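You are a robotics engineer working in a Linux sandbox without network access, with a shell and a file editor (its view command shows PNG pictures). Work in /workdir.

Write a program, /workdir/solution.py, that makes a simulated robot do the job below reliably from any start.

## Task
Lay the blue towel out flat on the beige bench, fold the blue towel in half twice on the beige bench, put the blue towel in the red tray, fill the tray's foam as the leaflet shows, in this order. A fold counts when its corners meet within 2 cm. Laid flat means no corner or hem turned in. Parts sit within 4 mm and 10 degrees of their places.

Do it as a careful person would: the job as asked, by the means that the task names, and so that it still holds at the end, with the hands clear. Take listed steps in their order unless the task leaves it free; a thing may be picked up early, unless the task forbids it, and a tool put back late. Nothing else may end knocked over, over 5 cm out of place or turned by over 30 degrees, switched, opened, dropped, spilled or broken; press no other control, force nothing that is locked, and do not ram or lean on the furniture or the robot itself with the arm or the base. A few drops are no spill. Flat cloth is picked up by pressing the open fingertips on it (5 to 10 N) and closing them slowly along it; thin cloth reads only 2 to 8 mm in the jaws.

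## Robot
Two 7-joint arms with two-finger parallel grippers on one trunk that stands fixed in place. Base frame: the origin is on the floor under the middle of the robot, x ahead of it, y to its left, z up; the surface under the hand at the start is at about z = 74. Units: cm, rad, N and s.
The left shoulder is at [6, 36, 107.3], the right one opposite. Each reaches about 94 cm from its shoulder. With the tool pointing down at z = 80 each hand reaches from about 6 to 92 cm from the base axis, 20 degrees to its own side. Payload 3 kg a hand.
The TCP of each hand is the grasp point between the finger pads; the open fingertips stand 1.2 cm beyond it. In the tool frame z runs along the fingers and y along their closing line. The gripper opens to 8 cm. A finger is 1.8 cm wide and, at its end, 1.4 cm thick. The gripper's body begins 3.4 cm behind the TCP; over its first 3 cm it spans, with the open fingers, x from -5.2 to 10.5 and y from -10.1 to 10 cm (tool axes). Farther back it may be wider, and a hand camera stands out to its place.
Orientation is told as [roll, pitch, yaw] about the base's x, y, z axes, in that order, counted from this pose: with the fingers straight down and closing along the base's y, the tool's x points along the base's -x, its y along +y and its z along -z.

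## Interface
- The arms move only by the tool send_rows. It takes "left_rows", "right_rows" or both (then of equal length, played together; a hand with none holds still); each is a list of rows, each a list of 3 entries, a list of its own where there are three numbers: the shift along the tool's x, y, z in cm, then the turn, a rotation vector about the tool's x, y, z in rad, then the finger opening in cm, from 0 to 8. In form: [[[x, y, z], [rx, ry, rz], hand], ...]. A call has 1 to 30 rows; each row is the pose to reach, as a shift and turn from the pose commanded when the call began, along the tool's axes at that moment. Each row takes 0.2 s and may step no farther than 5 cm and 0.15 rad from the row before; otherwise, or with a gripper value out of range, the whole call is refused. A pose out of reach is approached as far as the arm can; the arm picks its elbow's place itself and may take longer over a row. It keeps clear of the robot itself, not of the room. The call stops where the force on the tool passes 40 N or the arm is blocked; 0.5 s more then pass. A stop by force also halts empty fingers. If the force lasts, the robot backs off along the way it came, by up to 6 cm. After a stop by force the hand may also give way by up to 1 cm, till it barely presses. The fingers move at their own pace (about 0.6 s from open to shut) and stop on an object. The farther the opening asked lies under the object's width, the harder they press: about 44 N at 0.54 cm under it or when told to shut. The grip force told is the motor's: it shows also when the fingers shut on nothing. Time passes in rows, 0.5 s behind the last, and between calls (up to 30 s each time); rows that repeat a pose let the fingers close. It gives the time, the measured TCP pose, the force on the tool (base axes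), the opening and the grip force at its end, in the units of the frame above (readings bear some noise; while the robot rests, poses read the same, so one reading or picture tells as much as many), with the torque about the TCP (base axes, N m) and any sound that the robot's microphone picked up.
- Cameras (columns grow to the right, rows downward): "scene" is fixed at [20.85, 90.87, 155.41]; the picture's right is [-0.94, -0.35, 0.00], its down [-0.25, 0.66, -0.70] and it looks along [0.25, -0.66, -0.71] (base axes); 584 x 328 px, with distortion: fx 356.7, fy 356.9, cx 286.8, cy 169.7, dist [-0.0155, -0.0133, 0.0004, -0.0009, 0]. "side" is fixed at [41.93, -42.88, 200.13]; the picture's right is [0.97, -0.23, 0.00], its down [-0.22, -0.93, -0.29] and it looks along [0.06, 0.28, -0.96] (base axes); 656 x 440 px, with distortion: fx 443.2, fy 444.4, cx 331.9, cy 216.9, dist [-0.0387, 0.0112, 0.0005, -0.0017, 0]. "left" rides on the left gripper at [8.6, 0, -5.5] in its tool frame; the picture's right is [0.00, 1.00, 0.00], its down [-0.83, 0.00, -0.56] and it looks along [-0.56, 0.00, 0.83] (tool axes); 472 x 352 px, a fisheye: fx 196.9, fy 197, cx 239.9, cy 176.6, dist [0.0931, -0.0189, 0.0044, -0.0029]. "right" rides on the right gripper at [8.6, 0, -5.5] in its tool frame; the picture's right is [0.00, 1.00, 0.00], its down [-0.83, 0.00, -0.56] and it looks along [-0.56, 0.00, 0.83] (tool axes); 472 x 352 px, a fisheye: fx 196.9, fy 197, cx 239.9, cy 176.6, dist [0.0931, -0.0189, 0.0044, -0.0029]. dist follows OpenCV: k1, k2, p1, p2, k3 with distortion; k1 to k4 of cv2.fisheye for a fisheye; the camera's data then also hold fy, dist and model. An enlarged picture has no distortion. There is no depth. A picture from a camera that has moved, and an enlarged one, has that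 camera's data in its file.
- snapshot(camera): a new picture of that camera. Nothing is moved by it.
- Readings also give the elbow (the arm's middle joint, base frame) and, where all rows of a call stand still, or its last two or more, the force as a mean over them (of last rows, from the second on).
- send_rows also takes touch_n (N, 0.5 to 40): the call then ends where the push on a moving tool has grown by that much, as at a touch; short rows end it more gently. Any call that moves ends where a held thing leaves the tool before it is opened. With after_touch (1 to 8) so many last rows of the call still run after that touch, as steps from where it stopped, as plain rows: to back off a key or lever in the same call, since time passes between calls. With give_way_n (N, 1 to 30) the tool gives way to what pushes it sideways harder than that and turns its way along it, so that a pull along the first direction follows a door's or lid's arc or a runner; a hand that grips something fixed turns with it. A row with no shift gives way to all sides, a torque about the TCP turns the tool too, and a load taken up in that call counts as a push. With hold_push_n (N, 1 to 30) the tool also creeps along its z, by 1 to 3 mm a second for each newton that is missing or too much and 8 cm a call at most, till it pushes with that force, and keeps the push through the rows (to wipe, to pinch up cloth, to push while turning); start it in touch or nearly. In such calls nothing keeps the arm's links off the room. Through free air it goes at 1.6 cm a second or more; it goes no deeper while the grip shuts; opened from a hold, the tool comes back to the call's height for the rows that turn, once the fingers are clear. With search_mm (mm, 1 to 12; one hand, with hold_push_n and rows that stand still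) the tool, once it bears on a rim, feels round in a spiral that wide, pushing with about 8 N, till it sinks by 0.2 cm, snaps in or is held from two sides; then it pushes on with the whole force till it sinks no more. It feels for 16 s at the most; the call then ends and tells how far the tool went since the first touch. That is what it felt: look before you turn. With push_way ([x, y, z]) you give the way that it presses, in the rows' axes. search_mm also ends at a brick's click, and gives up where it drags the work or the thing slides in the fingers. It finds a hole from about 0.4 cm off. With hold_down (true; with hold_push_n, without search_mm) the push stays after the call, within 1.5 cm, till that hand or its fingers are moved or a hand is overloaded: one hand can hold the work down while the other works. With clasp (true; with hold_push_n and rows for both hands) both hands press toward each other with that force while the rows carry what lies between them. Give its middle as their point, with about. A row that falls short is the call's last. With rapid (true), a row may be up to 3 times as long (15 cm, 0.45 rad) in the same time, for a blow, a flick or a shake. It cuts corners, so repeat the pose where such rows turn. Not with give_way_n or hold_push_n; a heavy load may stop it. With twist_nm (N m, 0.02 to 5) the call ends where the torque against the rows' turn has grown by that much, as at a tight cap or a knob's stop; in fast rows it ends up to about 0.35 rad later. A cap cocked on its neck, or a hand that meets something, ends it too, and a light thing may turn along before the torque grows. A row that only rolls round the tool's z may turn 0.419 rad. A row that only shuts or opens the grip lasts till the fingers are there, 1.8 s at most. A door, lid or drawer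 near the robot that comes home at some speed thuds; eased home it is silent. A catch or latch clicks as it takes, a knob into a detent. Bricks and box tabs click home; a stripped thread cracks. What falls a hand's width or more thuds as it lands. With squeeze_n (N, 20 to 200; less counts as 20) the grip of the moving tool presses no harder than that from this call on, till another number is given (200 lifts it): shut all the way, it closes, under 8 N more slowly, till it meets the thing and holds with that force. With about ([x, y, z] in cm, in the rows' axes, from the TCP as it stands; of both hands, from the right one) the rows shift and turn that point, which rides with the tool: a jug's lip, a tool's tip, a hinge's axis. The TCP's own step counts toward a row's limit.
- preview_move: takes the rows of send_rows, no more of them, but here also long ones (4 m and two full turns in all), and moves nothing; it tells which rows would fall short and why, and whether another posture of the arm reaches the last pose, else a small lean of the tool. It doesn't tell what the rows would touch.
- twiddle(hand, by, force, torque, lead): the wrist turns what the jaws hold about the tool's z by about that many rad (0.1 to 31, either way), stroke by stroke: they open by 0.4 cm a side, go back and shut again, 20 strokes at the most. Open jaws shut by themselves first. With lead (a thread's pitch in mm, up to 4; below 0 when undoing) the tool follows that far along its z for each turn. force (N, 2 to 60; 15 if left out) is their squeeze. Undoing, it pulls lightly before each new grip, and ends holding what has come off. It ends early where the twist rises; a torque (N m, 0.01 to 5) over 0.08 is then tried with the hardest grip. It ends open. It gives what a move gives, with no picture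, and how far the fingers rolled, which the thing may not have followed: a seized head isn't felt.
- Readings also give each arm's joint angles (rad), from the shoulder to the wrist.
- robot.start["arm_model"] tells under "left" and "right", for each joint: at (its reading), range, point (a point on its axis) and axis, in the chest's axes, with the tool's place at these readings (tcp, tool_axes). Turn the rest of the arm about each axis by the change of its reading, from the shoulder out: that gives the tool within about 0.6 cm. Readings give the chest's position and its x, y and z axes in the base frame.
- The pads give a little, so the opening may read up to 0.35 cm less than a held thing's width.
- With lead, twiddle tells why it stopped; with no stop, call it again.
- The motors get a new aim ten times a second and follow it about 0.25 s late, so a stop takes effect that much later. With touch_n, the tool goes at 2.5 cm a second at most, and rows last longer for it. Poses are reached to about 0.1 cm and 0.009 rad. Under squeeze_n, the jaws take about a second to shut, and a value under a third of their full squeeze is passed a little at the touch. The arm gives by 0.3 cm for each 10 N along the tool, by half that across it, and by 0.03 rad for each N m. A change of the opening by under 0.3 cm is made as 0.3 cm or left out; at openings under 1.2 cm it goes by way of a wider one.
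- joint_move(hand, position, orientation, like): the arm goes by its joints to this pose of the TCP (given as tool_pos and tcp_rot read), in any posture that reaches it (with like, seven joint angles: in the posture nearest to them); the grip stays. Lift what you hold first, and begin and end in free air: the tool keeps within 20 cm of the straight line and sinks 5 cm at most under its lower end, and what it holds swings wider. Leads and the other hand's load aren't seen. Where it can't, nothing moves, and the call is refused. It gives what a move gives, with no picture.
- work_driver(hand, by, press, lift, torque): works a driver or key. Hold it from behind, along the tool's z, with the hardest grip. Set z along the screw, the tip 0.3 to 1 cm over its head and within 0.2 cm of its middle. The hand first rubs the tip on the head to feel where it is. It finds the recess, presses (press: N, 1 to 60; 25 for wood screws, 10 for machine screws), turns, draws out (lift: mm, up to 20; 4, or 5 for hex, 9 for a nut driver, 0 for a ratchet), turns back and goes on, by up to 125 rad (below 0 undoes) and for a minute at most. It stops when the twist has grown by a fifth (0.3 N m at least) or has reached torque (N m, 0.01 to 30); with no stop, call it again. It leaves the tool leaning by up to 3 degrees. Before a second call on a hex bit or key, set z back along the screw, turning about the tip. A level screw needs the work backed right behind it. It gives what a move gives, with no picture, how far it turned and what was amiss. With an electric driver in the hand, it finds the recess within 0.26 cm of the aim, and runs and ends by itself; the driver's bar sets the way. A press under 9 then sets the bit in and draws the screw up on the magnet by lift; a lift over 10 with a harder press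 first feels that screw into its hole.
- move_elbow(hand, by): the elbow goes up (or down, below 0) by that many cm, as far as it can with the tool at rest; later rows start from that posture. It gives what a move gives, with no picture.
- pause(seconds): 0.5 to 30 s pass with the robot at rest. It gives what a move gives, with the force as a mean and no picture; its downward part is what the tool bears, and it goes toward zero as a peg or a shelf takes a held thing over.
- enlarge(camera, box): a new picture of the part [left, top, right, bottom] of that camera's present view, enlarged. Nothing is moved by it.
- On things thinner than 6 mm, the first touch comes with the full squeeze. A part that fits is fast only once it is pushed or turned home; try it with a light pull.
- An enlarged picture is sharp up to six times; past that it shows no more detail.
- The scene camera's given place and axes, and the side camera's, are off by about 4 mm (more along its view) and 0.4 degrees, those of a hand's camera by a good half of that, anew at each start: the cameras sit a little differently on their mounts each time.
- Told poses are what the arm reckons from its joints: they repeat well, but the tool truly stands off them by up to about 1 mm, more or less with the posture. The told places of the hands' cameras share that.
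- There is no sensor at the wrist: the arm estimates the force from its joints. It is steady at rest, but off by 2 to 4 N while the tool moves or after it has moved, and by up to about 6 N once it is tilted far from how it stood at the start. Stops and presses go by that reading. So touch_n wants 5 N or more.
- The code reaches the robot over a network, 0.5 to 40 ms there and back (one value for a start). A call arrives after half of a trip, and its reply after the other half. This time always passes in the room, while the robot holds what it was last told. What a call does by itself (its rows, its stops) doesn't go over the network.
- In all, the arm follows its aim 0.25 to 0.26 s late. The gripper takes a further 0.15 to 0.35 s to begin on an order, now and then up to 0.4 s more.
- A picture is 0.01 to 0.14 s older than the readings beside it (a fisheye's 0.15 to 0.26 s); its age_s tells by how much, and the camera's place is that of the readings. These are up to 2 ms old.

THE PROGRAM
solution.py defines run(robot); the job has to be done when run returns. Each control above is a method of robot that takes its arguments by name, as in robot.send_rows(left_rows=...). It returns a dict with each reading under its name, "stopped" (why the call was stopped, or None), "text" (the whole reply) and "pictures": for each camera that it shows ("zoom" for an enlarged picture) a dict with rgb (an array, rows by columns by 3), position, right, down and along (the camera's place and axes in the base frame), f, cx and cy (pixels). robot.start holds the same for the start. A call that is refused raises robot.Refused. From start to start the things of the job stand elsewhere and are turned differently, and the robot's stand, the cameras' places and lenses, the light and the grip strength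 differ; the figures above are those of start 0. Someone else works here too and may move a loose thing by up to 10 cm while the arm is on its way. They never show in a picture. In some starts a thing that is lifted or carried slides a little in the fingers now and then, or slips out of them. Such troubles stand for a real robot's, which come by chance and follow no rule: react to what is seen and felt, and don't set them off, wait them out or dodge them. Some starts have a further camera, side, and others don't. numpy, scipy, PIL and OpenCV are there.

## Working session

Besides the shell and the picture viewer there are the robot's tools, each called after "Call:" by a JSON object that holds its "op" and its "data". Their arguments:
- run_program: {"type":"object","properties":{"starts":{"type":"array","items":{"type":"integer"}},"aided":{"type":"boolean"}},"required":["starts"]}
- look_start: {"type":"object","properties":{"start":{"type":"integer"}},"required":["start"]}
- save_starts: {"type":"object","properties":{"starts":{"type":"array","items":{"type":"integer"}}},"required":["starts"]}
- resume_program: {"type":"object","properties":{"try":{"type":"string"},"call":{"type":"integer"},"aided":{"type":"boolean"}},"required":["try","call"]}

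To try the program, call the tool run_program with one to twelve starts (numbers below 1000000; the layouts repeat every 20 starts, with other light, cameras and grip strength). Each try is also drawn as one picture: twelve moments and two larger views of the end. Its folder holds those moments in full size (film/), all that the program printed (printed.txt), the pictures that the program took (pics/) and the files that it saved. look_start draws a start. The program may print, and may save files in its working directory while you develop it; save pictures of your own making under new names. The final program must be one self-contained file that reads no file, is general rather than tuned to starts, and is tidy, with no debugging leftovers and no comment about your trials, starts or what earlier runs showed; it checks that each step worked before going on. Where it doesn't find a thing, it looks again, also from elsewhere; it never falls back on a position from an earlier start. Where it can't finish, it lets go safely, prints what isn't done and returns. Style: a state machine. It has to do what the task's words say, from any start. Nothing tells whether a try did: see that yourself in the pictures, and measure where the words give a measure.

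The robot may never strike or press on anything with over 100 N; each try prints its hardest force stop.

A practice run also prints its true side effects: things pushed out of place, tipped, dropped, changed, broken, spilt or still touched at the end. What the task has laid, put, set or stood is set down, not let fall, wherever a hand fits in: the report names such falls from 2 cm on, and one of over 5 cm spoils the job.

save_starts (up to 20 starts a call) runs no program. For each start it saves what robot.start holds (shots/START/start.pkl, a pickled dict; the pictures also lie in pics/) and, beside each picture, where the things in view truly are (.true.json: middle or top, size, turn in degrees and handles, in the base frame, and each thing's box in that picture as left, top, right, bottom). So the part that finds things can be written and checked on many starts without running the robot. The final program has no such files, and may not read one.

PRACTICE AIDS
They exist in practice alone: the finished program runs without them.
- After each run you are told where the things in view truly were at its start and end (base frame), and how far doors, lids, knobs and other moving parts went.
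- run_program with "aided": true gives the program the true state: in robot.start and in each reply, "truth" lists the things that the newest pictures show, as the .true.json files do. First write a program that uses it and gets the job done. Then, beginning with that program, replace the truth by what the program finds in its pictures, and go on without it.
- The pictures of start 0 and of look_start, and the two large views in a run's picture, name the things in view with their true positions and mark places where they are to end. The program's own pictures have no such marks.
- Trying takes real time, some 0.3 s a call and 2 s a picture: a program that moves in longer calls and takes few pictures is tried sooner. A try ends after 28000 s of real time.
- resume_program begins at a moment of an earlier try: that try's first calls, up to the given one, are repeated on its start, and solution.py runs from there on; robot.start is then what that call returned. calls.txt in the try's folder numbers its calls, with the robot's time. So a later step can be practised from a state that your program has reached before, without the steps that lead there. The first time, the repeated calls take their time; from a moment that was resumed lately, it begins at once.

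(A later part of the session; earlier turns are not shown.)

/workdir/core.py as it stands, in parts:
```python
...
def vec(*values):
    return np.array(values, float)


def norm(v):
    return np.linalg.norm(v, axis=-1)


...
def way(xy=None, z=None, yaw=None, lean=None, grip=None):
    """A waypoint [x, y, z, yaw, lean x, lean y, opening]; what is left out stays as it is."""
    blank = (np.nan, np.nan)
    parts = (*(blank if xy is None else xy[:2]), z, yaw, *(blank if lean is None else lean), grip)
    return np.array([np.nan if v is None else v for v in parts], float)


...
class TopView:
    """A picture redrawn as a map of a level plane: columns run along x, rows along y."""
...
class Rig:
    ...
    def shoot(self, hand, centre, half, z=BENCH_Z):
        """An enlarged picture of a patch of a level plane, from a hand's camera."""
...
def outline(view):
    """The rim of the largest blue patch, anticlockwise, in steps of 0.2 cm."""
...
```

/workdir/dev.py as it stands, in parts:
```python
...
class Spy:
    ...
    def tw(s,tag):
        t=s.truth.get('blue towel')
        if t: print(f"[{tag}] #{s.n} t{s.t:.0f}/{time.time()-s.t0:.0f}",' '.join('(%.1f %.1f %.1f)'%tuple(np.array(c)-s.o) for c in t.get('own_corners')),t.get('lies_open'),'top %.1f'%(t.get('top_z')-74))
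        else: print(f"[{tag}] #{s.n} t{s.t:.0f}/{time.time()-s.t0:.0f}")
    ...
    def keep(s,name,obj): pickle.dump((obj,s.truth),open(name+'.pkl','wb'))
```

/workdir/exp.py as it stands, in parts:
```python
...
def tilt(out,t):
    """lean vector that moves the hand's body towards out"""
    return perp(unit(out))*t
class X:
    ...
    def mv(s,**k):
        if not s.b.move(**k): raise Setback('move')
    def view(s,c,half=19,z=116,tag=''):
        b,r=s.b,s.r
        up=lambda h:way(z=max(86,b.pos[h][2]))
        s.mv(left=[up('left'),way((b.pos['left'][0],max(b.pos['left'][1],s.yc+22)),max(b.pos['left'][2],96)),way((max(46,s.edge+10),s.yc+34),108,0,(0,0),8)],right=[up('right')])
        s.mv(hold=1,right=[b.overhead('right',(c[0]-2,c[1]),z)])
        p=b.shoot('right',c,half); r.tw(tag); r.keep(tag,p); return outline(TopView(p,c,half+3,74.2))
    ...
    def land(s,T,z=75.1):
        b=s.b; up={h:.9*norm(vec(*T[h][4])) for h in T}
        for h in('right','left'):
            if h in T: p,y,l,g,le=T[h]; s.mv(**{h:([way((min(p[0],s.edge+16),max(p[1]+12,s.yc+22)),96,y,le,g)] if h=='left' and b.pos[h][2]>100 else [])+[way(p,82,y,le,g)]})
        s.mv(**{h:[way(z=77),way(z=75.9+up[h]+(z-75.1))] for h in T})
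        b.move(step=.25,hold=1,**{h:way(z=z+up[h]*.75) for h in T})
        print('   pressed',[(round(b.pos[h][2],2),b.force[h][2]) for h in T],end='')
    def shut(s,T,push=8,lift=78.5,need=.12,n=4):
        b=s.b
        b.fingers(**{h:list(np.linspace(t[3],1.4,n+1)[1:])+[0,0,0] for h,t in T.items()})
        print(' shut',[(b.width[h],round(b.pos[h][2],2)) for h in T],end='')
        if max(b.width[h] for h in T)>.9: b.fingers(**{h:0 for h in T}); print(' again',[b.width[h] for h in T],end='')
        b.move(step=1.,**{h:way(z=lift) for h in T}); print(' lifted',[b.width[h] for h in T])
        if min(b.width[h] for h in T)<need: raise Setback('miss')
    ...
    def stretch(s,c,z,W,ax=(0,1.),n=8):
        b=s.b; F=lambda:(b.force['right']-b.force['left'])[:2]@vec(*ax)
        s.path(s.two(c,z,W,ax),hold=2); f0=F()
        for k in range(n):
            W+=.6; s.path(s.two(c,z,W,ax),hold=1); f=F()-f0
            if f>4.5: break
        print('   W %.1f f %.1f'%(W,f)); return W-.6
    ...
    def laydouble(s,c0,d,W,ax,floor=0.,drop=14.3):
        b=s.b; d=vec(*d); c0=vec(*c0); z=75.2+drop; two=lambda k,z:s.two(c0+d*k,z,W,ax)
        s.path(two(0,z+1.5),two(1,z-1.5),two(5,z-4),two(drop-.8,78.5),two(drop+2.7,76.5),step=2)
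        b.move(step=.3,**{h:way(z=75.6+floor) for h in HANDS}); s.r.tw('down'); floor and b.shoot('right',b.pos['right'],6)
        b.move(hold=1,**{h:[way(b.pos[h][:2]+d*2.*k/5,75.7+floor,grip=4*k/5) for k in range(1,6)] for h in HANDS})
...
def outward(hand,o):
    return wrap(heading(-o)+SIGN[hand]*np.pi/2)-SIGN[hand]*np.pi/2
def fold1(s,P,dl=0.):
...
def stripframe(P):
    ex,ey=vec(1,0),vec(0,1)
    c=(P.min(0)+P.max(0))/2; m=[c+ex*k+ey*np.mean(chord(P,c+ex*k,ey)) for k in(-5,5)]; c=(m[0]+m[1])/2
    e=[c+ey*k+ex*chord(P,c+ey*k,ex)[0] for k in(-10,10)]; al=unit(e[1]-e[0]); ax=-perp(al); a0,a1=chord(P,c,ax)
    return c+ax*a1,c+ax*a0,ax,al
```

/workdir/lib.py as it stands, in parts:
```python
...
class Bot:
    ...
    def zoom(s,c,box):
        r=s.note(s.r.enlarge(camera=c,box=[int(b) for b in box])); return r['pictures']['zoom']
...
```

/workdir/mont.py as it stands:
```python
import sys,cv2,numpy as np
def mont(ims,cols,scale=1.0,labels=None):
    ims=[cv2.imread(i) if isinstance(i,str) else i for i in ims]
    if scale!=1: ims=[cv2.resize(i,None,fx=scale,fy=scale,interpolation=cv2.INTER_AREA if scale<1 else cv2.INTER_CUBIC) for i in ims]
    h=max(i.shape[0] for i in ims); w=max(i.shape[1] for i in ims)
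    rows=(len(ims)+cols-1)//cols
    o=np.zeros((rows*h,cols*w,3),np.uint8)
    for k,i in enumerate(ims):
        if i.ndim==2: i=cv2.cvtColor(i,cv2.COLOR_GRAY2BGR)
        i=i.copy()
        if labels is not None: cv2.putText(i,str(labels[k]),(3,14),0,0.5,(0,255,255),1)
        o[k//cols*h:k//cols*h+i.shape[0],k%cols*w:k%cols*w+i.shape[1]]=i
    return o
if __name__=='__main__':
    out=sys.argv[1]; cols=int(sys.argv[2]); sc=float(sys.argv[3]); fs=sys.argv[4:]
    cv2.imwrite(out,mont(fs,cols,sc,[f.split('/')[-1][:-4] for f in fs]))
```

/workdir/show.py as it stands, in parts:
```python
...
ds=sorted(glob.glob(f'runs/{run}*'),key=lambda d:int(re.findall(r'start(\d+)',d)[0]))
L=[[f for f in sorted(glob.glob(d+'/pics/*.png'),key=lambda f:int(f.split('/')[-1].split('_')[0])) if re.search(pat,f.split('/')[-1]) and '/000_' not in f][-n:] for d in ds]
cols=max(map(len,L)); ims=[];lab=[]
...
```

```bash
cd /workdir; cat runs/02[56]*/log.txt | grep -v '^\[start' | cut -c1-200; python - <<'EOF'
import glob,cv2
from mont import mont
ims=[]
for d in('025','026'):
    f=sorted(glob.glob(f'runs/{d}*/pics/*zoom.png'))[-8:]; ims+=[cv2.resize(cv2.imread(x),(400,400)) for x in f]
cv2.imwrite('tmp/a.png',mont(ims,4))
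EOF
```

```text
variant 0 {'g': 8, 'zb': 76.2, 'zp': 75.9}
   pressed [(75.51, 4.5)] shut [(0.35, 75.55)] lifted [0.33]
[pull0] #9 t103/61 (21.0 36.1 1.2) (21.5 4.1 0.3) (21.3 4.0 0.2) (21.2 36.0 1.0) 0.45 top 3.4
[pull2] #11 t105/71 (20.0 35.4 1.2) (20.5 4.9 0.3) (20.4 4.8 0.1) (20.2 35.3 1.1) 0.44 top 3.4
[pull4] #13 t106/80 (18.8 34.7 1.2) (19.2 5.6 0.3) (19.1 5.5 0.1) (18.9 34.5 1.1) 0.43 top 3.4
widths {'left': 0.33, 'right': 0.37}
[shut] #18 t113/129 (19.5 33.5 1.1) (19.8 6.4 0.3) (19.0 5.5 0.1) (19.8 33.3 1.0) 0.41 top 3.5
W 13.910032350789129 {'left': 0.33, 'right': 0.37}
  !!21 left hand: row 3 (row 3: the arm would meet the other arm; short by 0.5 cm and 0.0 rad)
  !!22 left hand: row 1 (row 1: the arm would meet the other arm; short by 0.3 cm and 0.0 rad)
   W 14.5 f 4.9
[up] #24 t119/168 (24.5 28.8 4.1) (25.1 26.0 4.2) (21.8 26.1 1.1) (23.5 28.3 4.1) 0.06 top 20.6
  !!25 left hand: row 8 (row 8: the arm would meet the other arm; short by 1.3 cm and 0.0 rad)
ABORT move
variant 1 {'g': 5.5, 'zb': 76.2, 'zp': 75.35}
   pressed [(75.53, 2.5)] shut [(0.4, 75.53)] lifted [0.2]
[pull0] #9 t108/94 (22.8 36.4 1.3) (22.8 3.8 0.3) (22.5 3.6 0.2) (23.1 36.4 1.3) 0.48 top 2.5
[pull2] #11 t110/103 (22.2 35.2 1.3) (22.2 4.7 0.3) (22.0 4.5 0.2) (22.4 35.5 1.4) 0.48 top 3.2
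[pull4] #13 t111/113 (21.3 34.1 1.3) (21.1 5.8 0.3) (21.0 5.6 0.2) (21.6 34.3 1.4) 0.45 top 4.5
widths {'left': 0.2, 'right': 0.57}
[shut] #18 t122/186 (23.5 30.6 0.6) (22.8 9.5 0.2) (21.8 7.0 0.3) (21.4 34.1 1.6) 0.43 top 3.9
W 13.91043493209325 {'left': 0.2, 'right': 0.4}
   W 14.5 f 5.4
[up] #24 t129/233 (27.6 28.9 6.2) (27.1 25.3 6.6) (25.5 25.6 4.4) (22.8 28.9 1.1) 0.08 top 21.1
  !!25 left hand: row 12 (row 12: the arm would meet the other arm; short by 1.4 cm and 0.0 rad)
ABORT move
```

View /workdir/tmp/a.png

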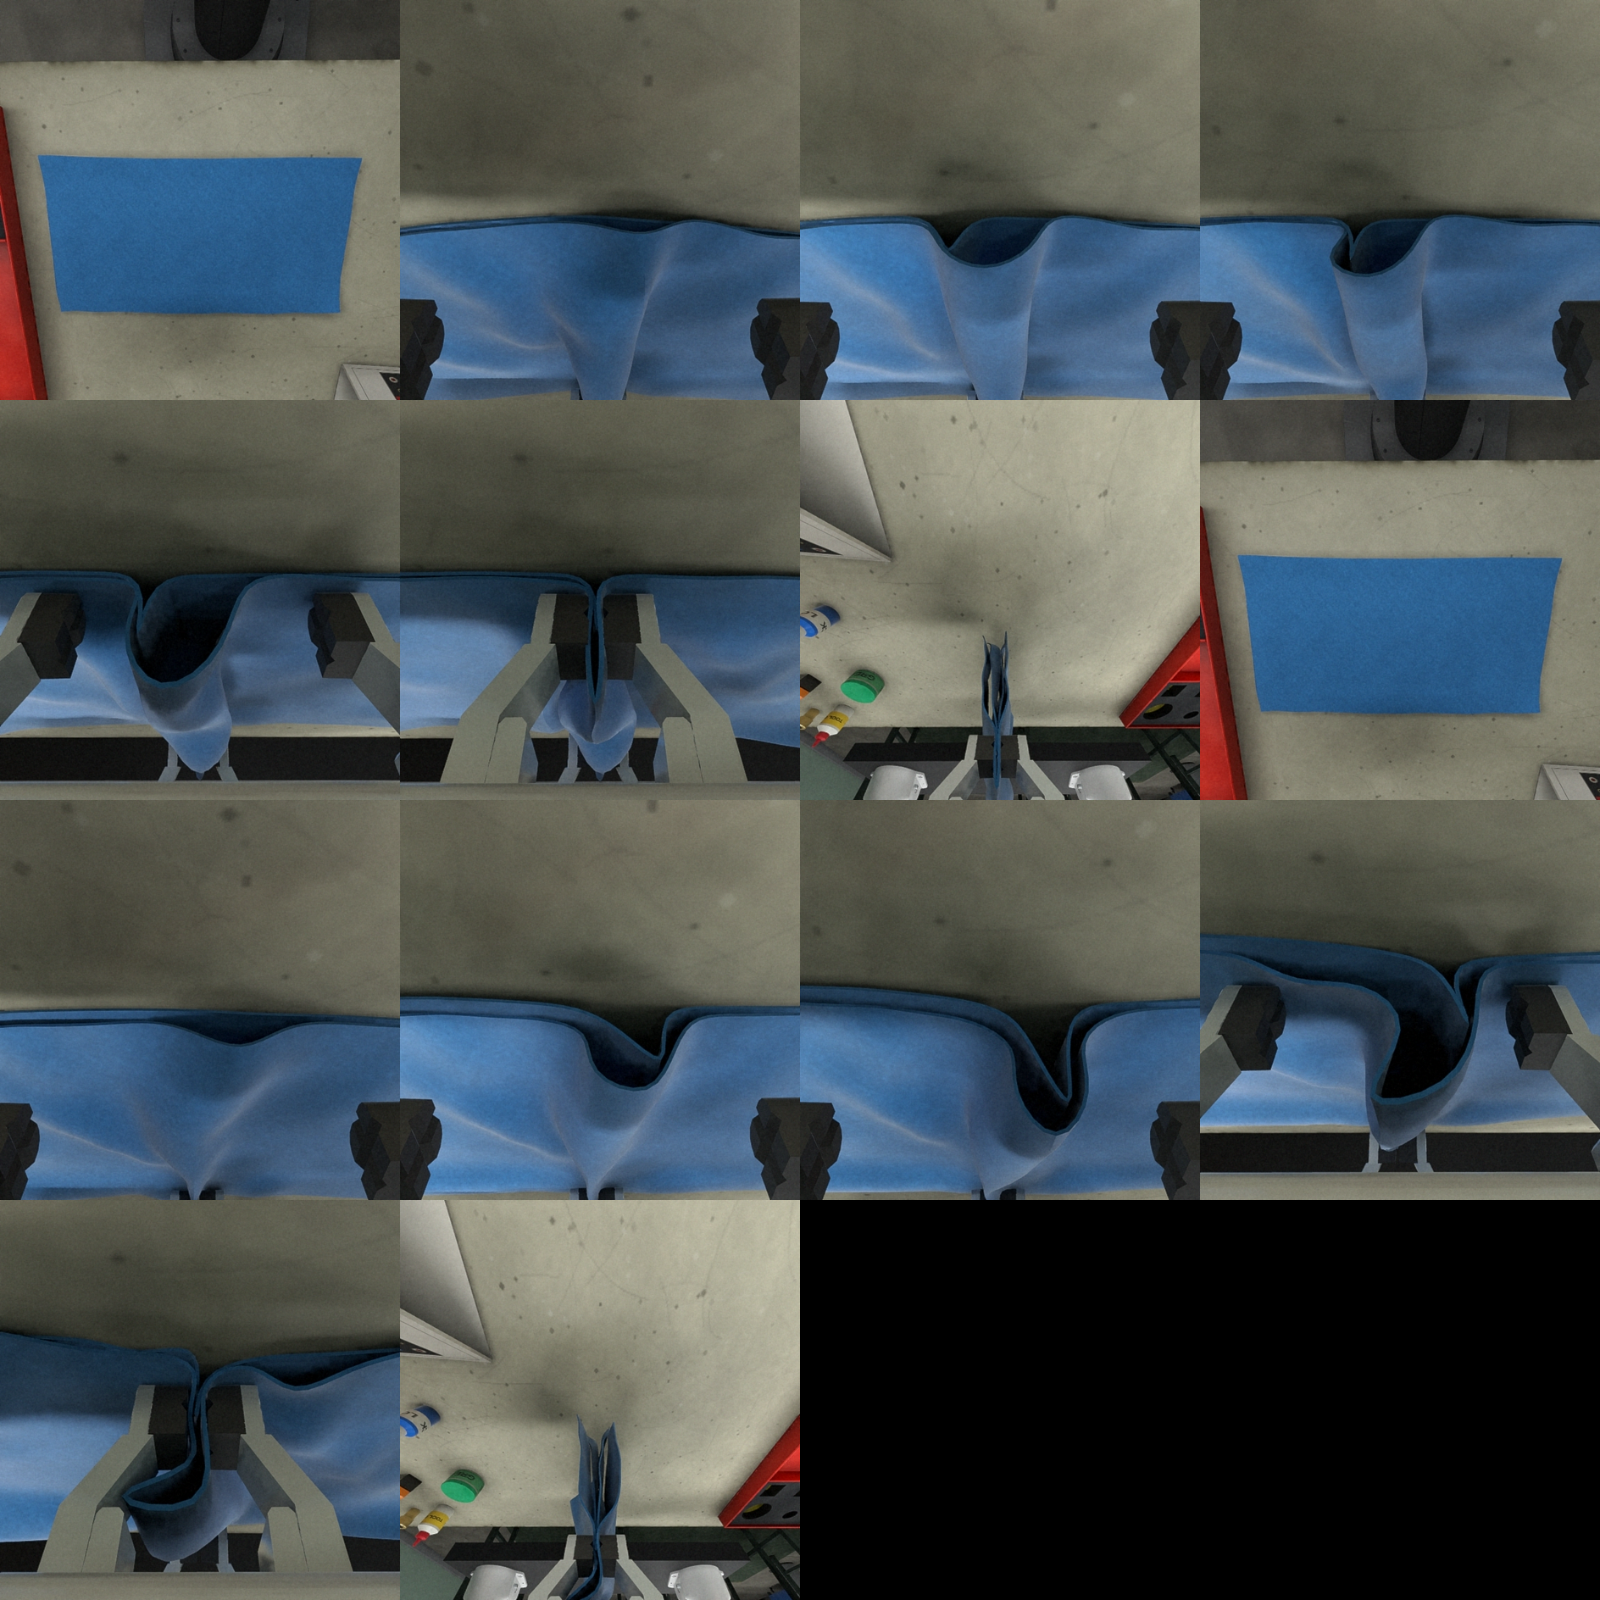

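```bash
cd /workdir; cat > solution.py <<'EOF'
import sys
sys.path.insert(0,'/workdir')
from exp import *
def run(robot):
    try: go(X(robot))
    except Setback as e: print('ABORT',e)
def go(s):
    b,r,edge,two,path=s.b,s.r,s.edge,s.two,s.path; s.yc-=1
    ex,ey,O=vec(1,0),vec(0,1),vec(0,0)
    c=vec(edge+18,s.yc); P=fold1(s,outline(TopView(b.shoot('right',c,19),c,22,74.2)),1.5)
    E,C,ax,al=stripframe(P); print(E-r.o[:2],C-r.o[:2])
    A,B='right','left'; yaws={A:outward(A,ax),B:outward(B,-ax)}; le=tilt(ax,.33)
    s.mv(hold=1,right=way(E-ax*3,79,yaws[A],tilt(ax,.2),4.6)); r.keep('hem',b.shoot(A,E,3)); print('resume here',r.n)
    T={A:(E-ax*.65,yaws[A],O,4.6,le),B:(C+ax*1.1,yaws[B],O,4.6,tilt(-ax,.15))}; s.land(T,75.1); b.shoot(A,E,3); s.shut(T); b.shoot(A,E,3,78)
    W=norm((b.pos['left']-b.pos['right'])[:2]); print('W',W); c=(b.pos['left']+b.pos['right'])[:2]/2; c0=c+ey*7
    path(two(c,86,W-.3,-ax),step=2.5); path(two(c0,93,W-.3,-ex)); W=s.stretch(c0,93,W-.3,-ex,n=1); b.shoot(A,b.pos[A],10,84); r.tw('up')
    s.laydouble(c0,-ey,W,-ex,floor=.5,drop=14.5); cf=c0-ey*9
    P=s.view(cf,13,105,tag='fold2')
EOF
```

```text
(no output)
```

Call:
{"op": "resume_program", "data": {"try": "runs/018_start93", "call": 20, "aided": true}}

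```text
start 93: the program ran to its end; ended at 104 s after 29 calls; force stops 0; side effects: shift towel is still touched; picture: runs/027_start93/film.png
truly, at the start (base frame, cm): blue towel middle [61.5, -11.7, 75.9], its own corners [[65.2, -10.1, 74.1], [70.9, -15.6, 75.6], [65.6, -23.0, 75.1], [52.7, -3.4, 74.1]], 31% lying open; beige bench top [59.7, -7.0, 74.0], turned -90.0 degrees; red tray top [63.0, -39.0, 74.4], turned -90.0 degrees; grease tin middle [50.2, 22.5, 75.8], turned 7.0 degrees; oil bottle middle [42.0, 32.1, 78.3], turned -12.0 degrees; threadlock bottle middle [61.6, 21.7, 77.5], turned 20.0 degrees; bit case middle [49.5, 34.5, 76.1], turned -66.0 degrees; earplug case middle [62.0, 33.5, 76.0], turned 24.0 degrees; air coupling middle [41.5, 38.9, 76.1], turned 105.0 degrees; leaflet middle [75.8, 31.4, 88.3], turned -94.0 degrees; red tray middle [56.5, -39.0, 75.5], turned -90.0 degrees
truly, at the end (base frame, cm): blue towel middle [51.5, -6.5, 74.7], its own corners [[56.2, 10.6, 74.4], [60.6, -20.1, 74.1], [58.7, -23.3, 74.5], [58.1, 8.9, 75.8]], 48% lying open; beige bench top [59.7, -7.0, 74.0], turned -90.0 degrees; red tray top [63.0, -39.0, 74.4], turned -90.0 degrees; grease tin middle [50.2, 22.5, 75.8], turned 7.0 degrees; oil bottle middle [42.0, 32.1, 78.3], turned -12.0 degrees; threadlock bottle middle [61.6, 21.7, 77.5], turned 20.0 degrees; bit case middle [49.5, 34.5, 76.1], turned -66.0 degrees; earplug case middle [62.0, 33.5, 76.0], turned 24.0 degrees; air coupling middle [41.5, 38.9, 76.1], turned 105.0 degrees; red tray middle [56.5, -39.0, 75.5], turned -90.0 degrees; leaflet middle [75.8, 31.4, 88.3], turned -94.0 degrees
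```

```bash
cd /workdir; cat > last.py <<'EOF'
import glob,cv2,sys
from mont import mont
# last.py n cols size runs...
n,cols,sz=map(int,sys.argv[1:4]); ims=[]
for d in sys.argv[4:]:
  for dd in sorted(glob.glob(f'runs/{d}*'),key=lambda d:(d[:8],int(d.split('start')[1]))):
    f=sorted(x for x in glob.glob(dd+'/pics/*.png') if '/000_' not in x)[-n:]
    for x in f:
        i=cv2.imread(x); k=sz/max(i.shape[:2]); i=cv2.resize(i,None,fx=k,fy=k,interpolation=cv2.INTER_AREA); cv2.putText(i,dd.split('start')[1]+':'+x.split('/')[-1][:3],(3,14),0,.45,(0,255,255),1); ims.append(i)
    if n==cols: ims+=[ims[0]*0]*(n-len(f))
cv2.imwrite('tmp/a.png',mont(ims,cols))
EOF
cat runs/027*/log.txt | cut -c1-200; python last.py 7 4 400 027
```

```text
   pressed [(75.36, 3.6), (75.43, 6.0)] shut [(0.22, 75.4), (0.42, 75.46)] lifted [0.22, 0.24]
   W 30.5 f 4.7
[up] #12 t74/137 (26.0 38.1 5.0) (27.9 4.7 2.5) (26.9 3.8 2.6) (27.3 36.7 4.1) 0.08 top 19.2
[down] #14 t79/171 (21.8 38.3 0.4) (24.9 4.6 0.3) (24.2 3.5 0.3) (23.4 36.4 1.8) 0.48 top 1.9
[fold1] #18 t88/209 (21.6 38.4 0.4) (24.4 4.8 0.3) (24.1 3.7 0.3) (23.3 36.4 1.8) 0.5 top 2.7
strip [7.62 3.4 ] [24.3  38.17]
[24.2  20.61] [ 7.7  20.61]
resume here 20
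   pressed [(75.7, 9.4), (75.49, 6.4)] shut [(0.0, 75.71), (0.22, 75.5)] lifted [0.0, 0.2]
ABORT miss
```

View /workdir/tmp/a.png

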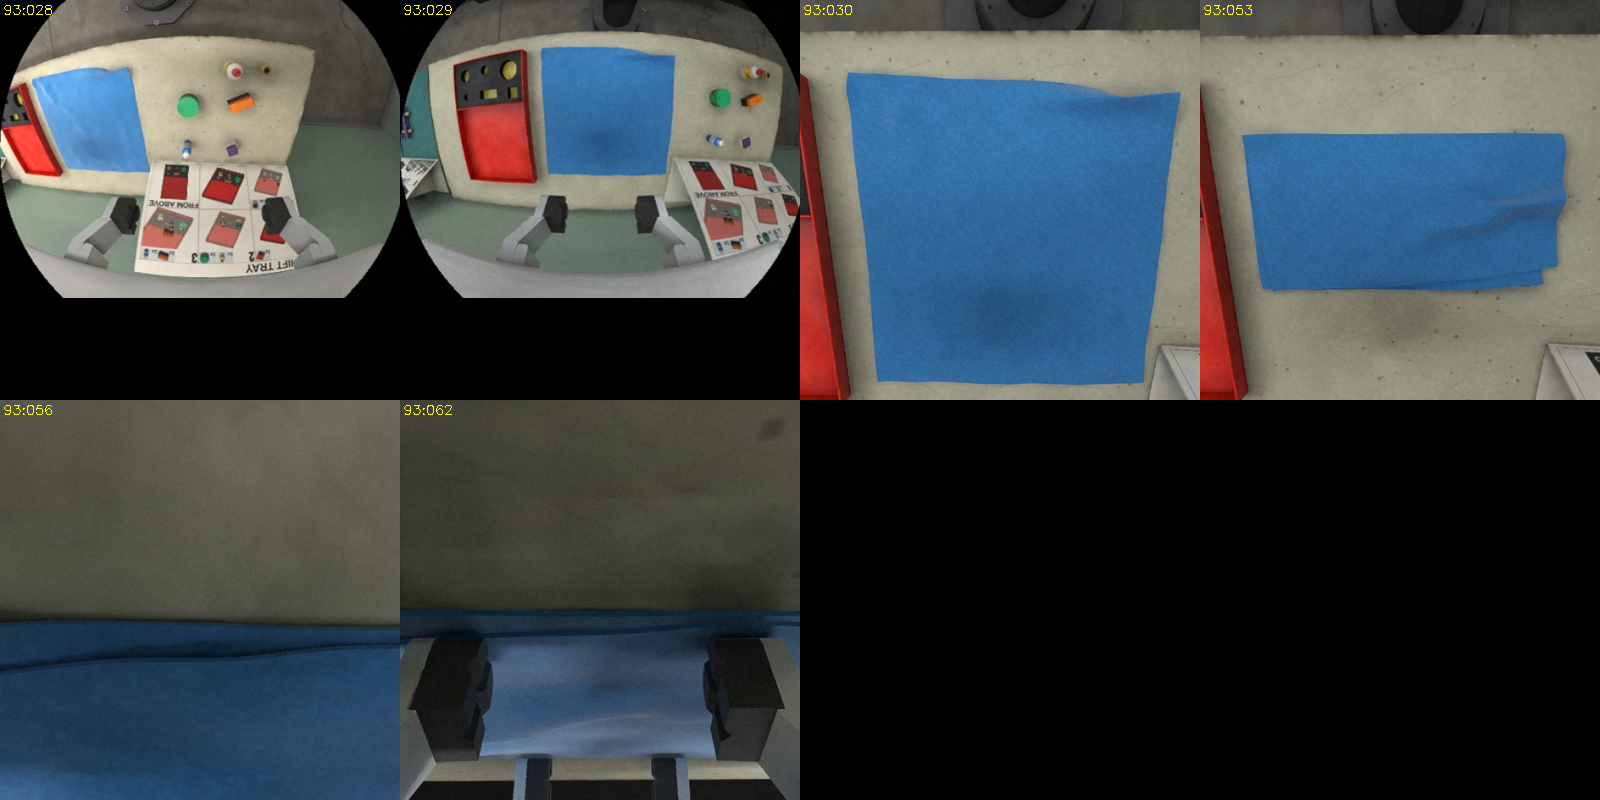

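```bash
cd /workdir && ls && cat core.py
```

```text
__pycache__
core.py
data
dev.py
exp.py
kin.py
last.py
lib.py
mont.py
pics
runs
shots
show.py
solution.py
start0
t_corner.py
tmp
import cv2
import numpy as np
from scipy.ndimage import gaussian_filter1d
from scipy.spatial.transform import Rotation

HANDS = ("left", "right")
SIGN = {"left": 1.0, "right": -1.0}
SHOULDER = {"left": np.array([6.0, 36.0, 107.3]), "right": np.array([6.0, -36.0, 107.3])}
DOWN = np.diag([-1.0, 1.0, -1.0])
BENCH_Z = 74.0


class Setback(Exception):
    """A step did not come off; the state machine decides how to go on."""


def vec(*values):
    return np.array(values, float)


def norm(v):
    return np.linalg.norm(v, axis=-1)


def unit(v):
    return np.asarray(v, float) / (norm(v)[..., None] + 1e-12)


def perp(v):
    return vec(-v[1], v[0])


def heading(v):
    return float(np.arctan2(v[1], v[0]))


def towards(angle):
    return vec(np.cos(angle), np.sin(angle))


def wrap(angle, period=2 * np.pi):
    return (angle + period / 2) % period - period / 2


def frame(yaw, lean=(0.0, 0.0)):
    """Tool axes: fingers down, turned by yaw, then leant by a level rotation vector."""
    turn = Rotation.from_rotvec([lean[0], lean[1], 0]) * Rotation.from_rotvec([0, 0, yaw])
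    return turn.as_matrix() @ DOWN


def way(xy=None, z=None, yaw=None, lean=None, grip=None):
    """A waypoint [x, y, z, yaw, lean x, lean y, opening]; what is left out stays as it is."""
    blank = (np.nan, np.nan)
    parts = (*(blank if xy is None else xy[:2]), z, yaw, *(blank if lean is None else lean), grip)
    return np.array([np.nan if v is None else v for v in parts], float)


def project(cam, points):
    """Pixels of base-frame points in a picture."""
    d = np.asarray(points, float) - cam["position"]
    x, y, z = d @ cam["right"], d @ cam["down"], d @ cam["along"]
    k = cam.get("dist")
    if cam.get("model") == "fisheye":
        r = np.hypot(x, y) + 1e-9
        t = np.arctan2(r, z)
        scale = t * np.polyval([k[3], k[2], k[1], k[0], 1], t * t) / r
        u, v = x * scale, y * scale
    else:
        z = np.maximum(z, 1e-3)
        u, v = x / z, y / z
        if k is not None:
            r2 = np.minimum(u * u + v * v, 2.0)
            s = np.polyval([k[4], k[1], k[0], 1], r2)
            u, v = (u * s + 2 * k[2] * u * v + k[3] * (r2 + 2 * u * u),
                    v * s + k[2] * (r2 + 2 * v * v) + 2 * k[3] * u * v)
    return np.stack([cam["f"] * u + cam["cx"], cam.get("fy", cam["f"]) * v + cam["cy"]], -1)


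class TopView:
    """A picture redrawn as a map of a level plane: columns run along x, rows along y."""

    def __init__(self, cam, centre, half, z=BENCH_Z, res=0.1):
        half = np.broadcast_to(half, 2)
        self.origin, self.res = np.asarray(centre[:2], float) - half, res
        self.x, self.y = np.meshgrid(*(o + np.arange(0, 2 * h, res) for o, h in zip(self.origin, half)))
        uv = project(cam, np.stack([self.x, self.y, np.full_like(self.x, z)], -1)).astype(np.float32)
        rows, cols = cam["rgb"].shape[:2]
        self.seen = (uv[..., 0] > 0) & (uv[..., 0] < cols - 1) & (uv[..., 1] > 0) & (uv[..., 1] < rows - 1)
        smooth = cv2.GaussianBlur(cam["rgb"].astype(np.float32), (0, 0), 0.8)
        self.rgb = cv2.remap(smooth, uv[..., 0], uv[..., 1], cv2.INTER_LINEAR)

    def place(self, pixels):
        return self.origin + np.asarray(pixels, float) * self.res


class Rig:
    """The two arms, moved through waypoints in the base frame."""

    def __init__(self, robot):
        self.robot = robot
        self.pos, self.axes, self.pose, self.width, self.force, self.joints = {}, {}, {}, {}, {}, {}
        self.grip = {h: min(8.0, round(robot.start[h + "_gripper_width"], 1)) for h in HANDS}
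        self.take(robot.start)
        self.mount = {}
        for h in HANDS:
            cam, back = dict(robot.start["pictures"][h]), self.axes[h].T
            cam["position"] = back @ (cam["position"] - self.pos[h])
            cam.update({k: back @ cam[k] for k in ("right", "down", "along")})
            self.mount[h] = cam

    def take(self, reply):
        self.reply = reply
        for h in HANDS:
            self.pos[h] = vec(*reply[h + "_tool_pos"])
            self.axes[h] = Rotation.from_euler("xyz", reply[h + "_tcp_rot"]).as_matrix() @ DOWN
            self.width[h] = reply[h + "_gripper_width"]
            self.force[h] = vec(*reply.get(h + "_mean force", reply[h + "_ft_force"]))
            self.joints[h] = vec(*reply[h + "_joint angles"])
            along = self.axes[h][:, 2]
            lean = unit(vec(along[1], -along[0])) * np.arccos(np.clip(-along[2], -1, 1))
            yaw = heading((frame(0, lean) @ DOWN).T @ self.axes[h] @ DOWN[:, 0] )
            rough = self.bearing(h, self.pos[h]) + SIGN[h] * self.joints[h][6]
            self.pose[h] = vec(*self.pos[h], rough + wrap(yaw - rough), *lean, self.grip[h])
        return reply

    @staticmethod
    def bearing(hand, xy):
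        return heading(np.asarray(xy)[:2] - SHOULDER[hand][:2])

    def move(self, step=4.5, turn=0.145, hold=0, options=None, **paths):
        """Runs the hands through their waypoints, together; tells whether they got to the last."""
        paths = {h: list(np.atleast_2d(w)) for h, w in paths.items()}
        now = {h: self.pose[h] for h in paths}
        rows = {h: [] for h in paths}
        for i in range(max(map(len, paths.values()))):
            aim = {h: w[min(i, len(w) - 1)] for h, w in paths.items()}
            aim = {h: np.where(np.isnan(aim[h]), now[h], aim[h]) for h in paths}
            count = 1
            for h in paths:
                d = aim[h] - now[h]
                count = max(count, norm(d[:3]) / step, np.hypot(d[3], norm(d[4:6])) / turn + 0.05)
            for h in paths:
                line = np.linspace(now[h], aim[h], int(np.ceil(count)) + 1)[1:]
                line[:, 6] = aim[h][6]
                rows[h].extend(line)
            now = aim
        for h in paths:
            rows[h] += [now[h]] * hold
        for first in range(0, len(rows[h]), 30):
            part = {h: rows[h][first:first + 30] for h in paths}
            reply = self.robot.send_rows(**{h + "_rows": self.relative(h, part[h]) for h in paths}, **(options or {}))
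            self.grip.update({h: part[h][-1][6] for h in paths})
            self.take(reply)
            if reply["stopped"] or any(not self.near(h, part[h][-1]) for h in paths):
                return False
        return True

    def near(self, hand, pose):
        return norm(self.pos[hand] - pose[:3]) < 0.8 and norm(self.pose[hand][3:6] - pose[3:6]) < 0.06

    def relative(self, hand, poses):
        back = self.axes[hand].T
        return [[(back @ (p[:3] - self.pos[hand])).tolist(),
                 Rotation.from_matrix(back @ frame(p[3], p[4:6])).as_rotvec().tolist(), float(p[6])] for p in poses]

    def fingers(self, options=None, **openings):
        """Rows that only work the grippers."""
        rows = {h + "_rows": [[[0, 0, 0], [0, 0, 0], float(g)] for g in np.atleast_1d(gs)] for h, gs in openings.items()}
        reply = self.robot.send_rows(**rows, **(options or {}))
        self.grip.update({h: float(np.atleast_1d(gs)[-1]) for h, gs in openings.items()})
        return self.take(reply)

    def camera(self, hand):
        cam, axes = dict(self.mount[hand]), self.axes[hand]
        cam["position"] = self.pos[hand] + axes @ cam["position"]
        cam.update({k: axes @ cam[k] for k in ("right", "down", "along")})
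        return cam

    def shoot(self, hand, centre, half, z=BENCH_Z):
        """An enlarged picture of a patch of a level plane, from a hand's camera."""
        hx, hy = np.broadcast_to(half, 2)
        patch = [[centre[0] + i * hx, centre[1] + j * hy, z] for i in (-1, 0, 1) for j in (-1, 0, 1)]
        cam = self.camera(hand)
        uv, size = project(cam, patch), np.array(cam["rgb"].shape[1::-1])
        low = np.clip(uv.min(0), 0, size - 20)
        high = np.clip(uv.max(0), low + 20, size)
        return self.robot.enlarge(camera=hand, box=[int(v) for v in (*low, *high)])["pictures"]["zoom"]

    def overhead(self, hand, xy, height, pitch=0.3):
        """The waypoint that puts a hand's camera over xy."""
        p = vec(xy[0], xy[1], height) - frame(0, (0, pitch)) @ self.mount[hand]["position"]
        return way(p, p[2], 0, (0, pitch))


def blueness(rgb):
    return (rgb[..., 2] - rgb[..., 0]) / (rgb[..., 2] + rgb[..., 0] + 10)


def outline(view):
    """The rim of the largest blue patch, anticlockwise, in steps of 0.2 cm."""
    mask = ((blueness(view.rgb) > 0.2) & view.seen).astype(np.uint8)
    rims = cv2.findContours(mask, cv2.RETR_EXTERNAL, cv2.CHAIN_APPROX_NONE)[0]
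    if not rims or max(map(cv2.contourArea, rims)) * view.res ** 2 < 8:
        return None
    rim = view.place(max(rims, key=cv2.contourArea)[:, 0])
    if cv2.contourArea(rim.astype(np.float32), True) < 0:
        rim = rim[::-1]
    rim = gaussian_filter1d(rim, 1.5, axis=0, mode="wrap")
    rim = np.vstack([rim, rim[:1]])
    run = np.r_[0, np.cumsum(norm(np.diff(rim, axis=0)))]
    even = np.arange(0, run[-1], 0.2)
    return np.stack([np.interp(even, run, rim[:, k]) for k in (0, 1)], 1)


def bends(rim, span):
    a, b = rim - np.roll(rim, span, 0), np.roll(rim, -span, 0) - rim
    return np.arctan2(a[:, 0] * b[:, 1] - a[:, 1] * b[:, 0], (a * b).sum(1))


def tips(rim):
    sharp = bends(rim, 5)
    return [i for i in range(len(rim)) if sharp[i] > 0.5 and sharp[i] == sharp.take(range(i - 6, i + 7), mode="wrap").max()]


def hems(rim):
    """Stretches of the rim that may be a whole hem, best first: (score, first index, last index)."""
    sharp, wide = bends(rim, 5), bends(rim, 12)
    found = []
    for i in tips(rim):
        for j in tips(rim):
            count = (j - i) % len(rim)
            if 110 < count < 190:
                between = sharp.take(range(i + 8, i + count - 7), mode="wrap")
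                rough = (np.maximum(-between - 0.2, 0) + np.maximum(between - 0.6, 0)).sum()
                score = sum(min(wide[k], 1.5) + 0.5 * min(sharp[k], 1.3) for k in (i, j))
                found.append((score - 0.2 * abs(count * 0.2 - 32) - 0.2 * rough, i, j))
    return sorted(found, reverse=True)
```

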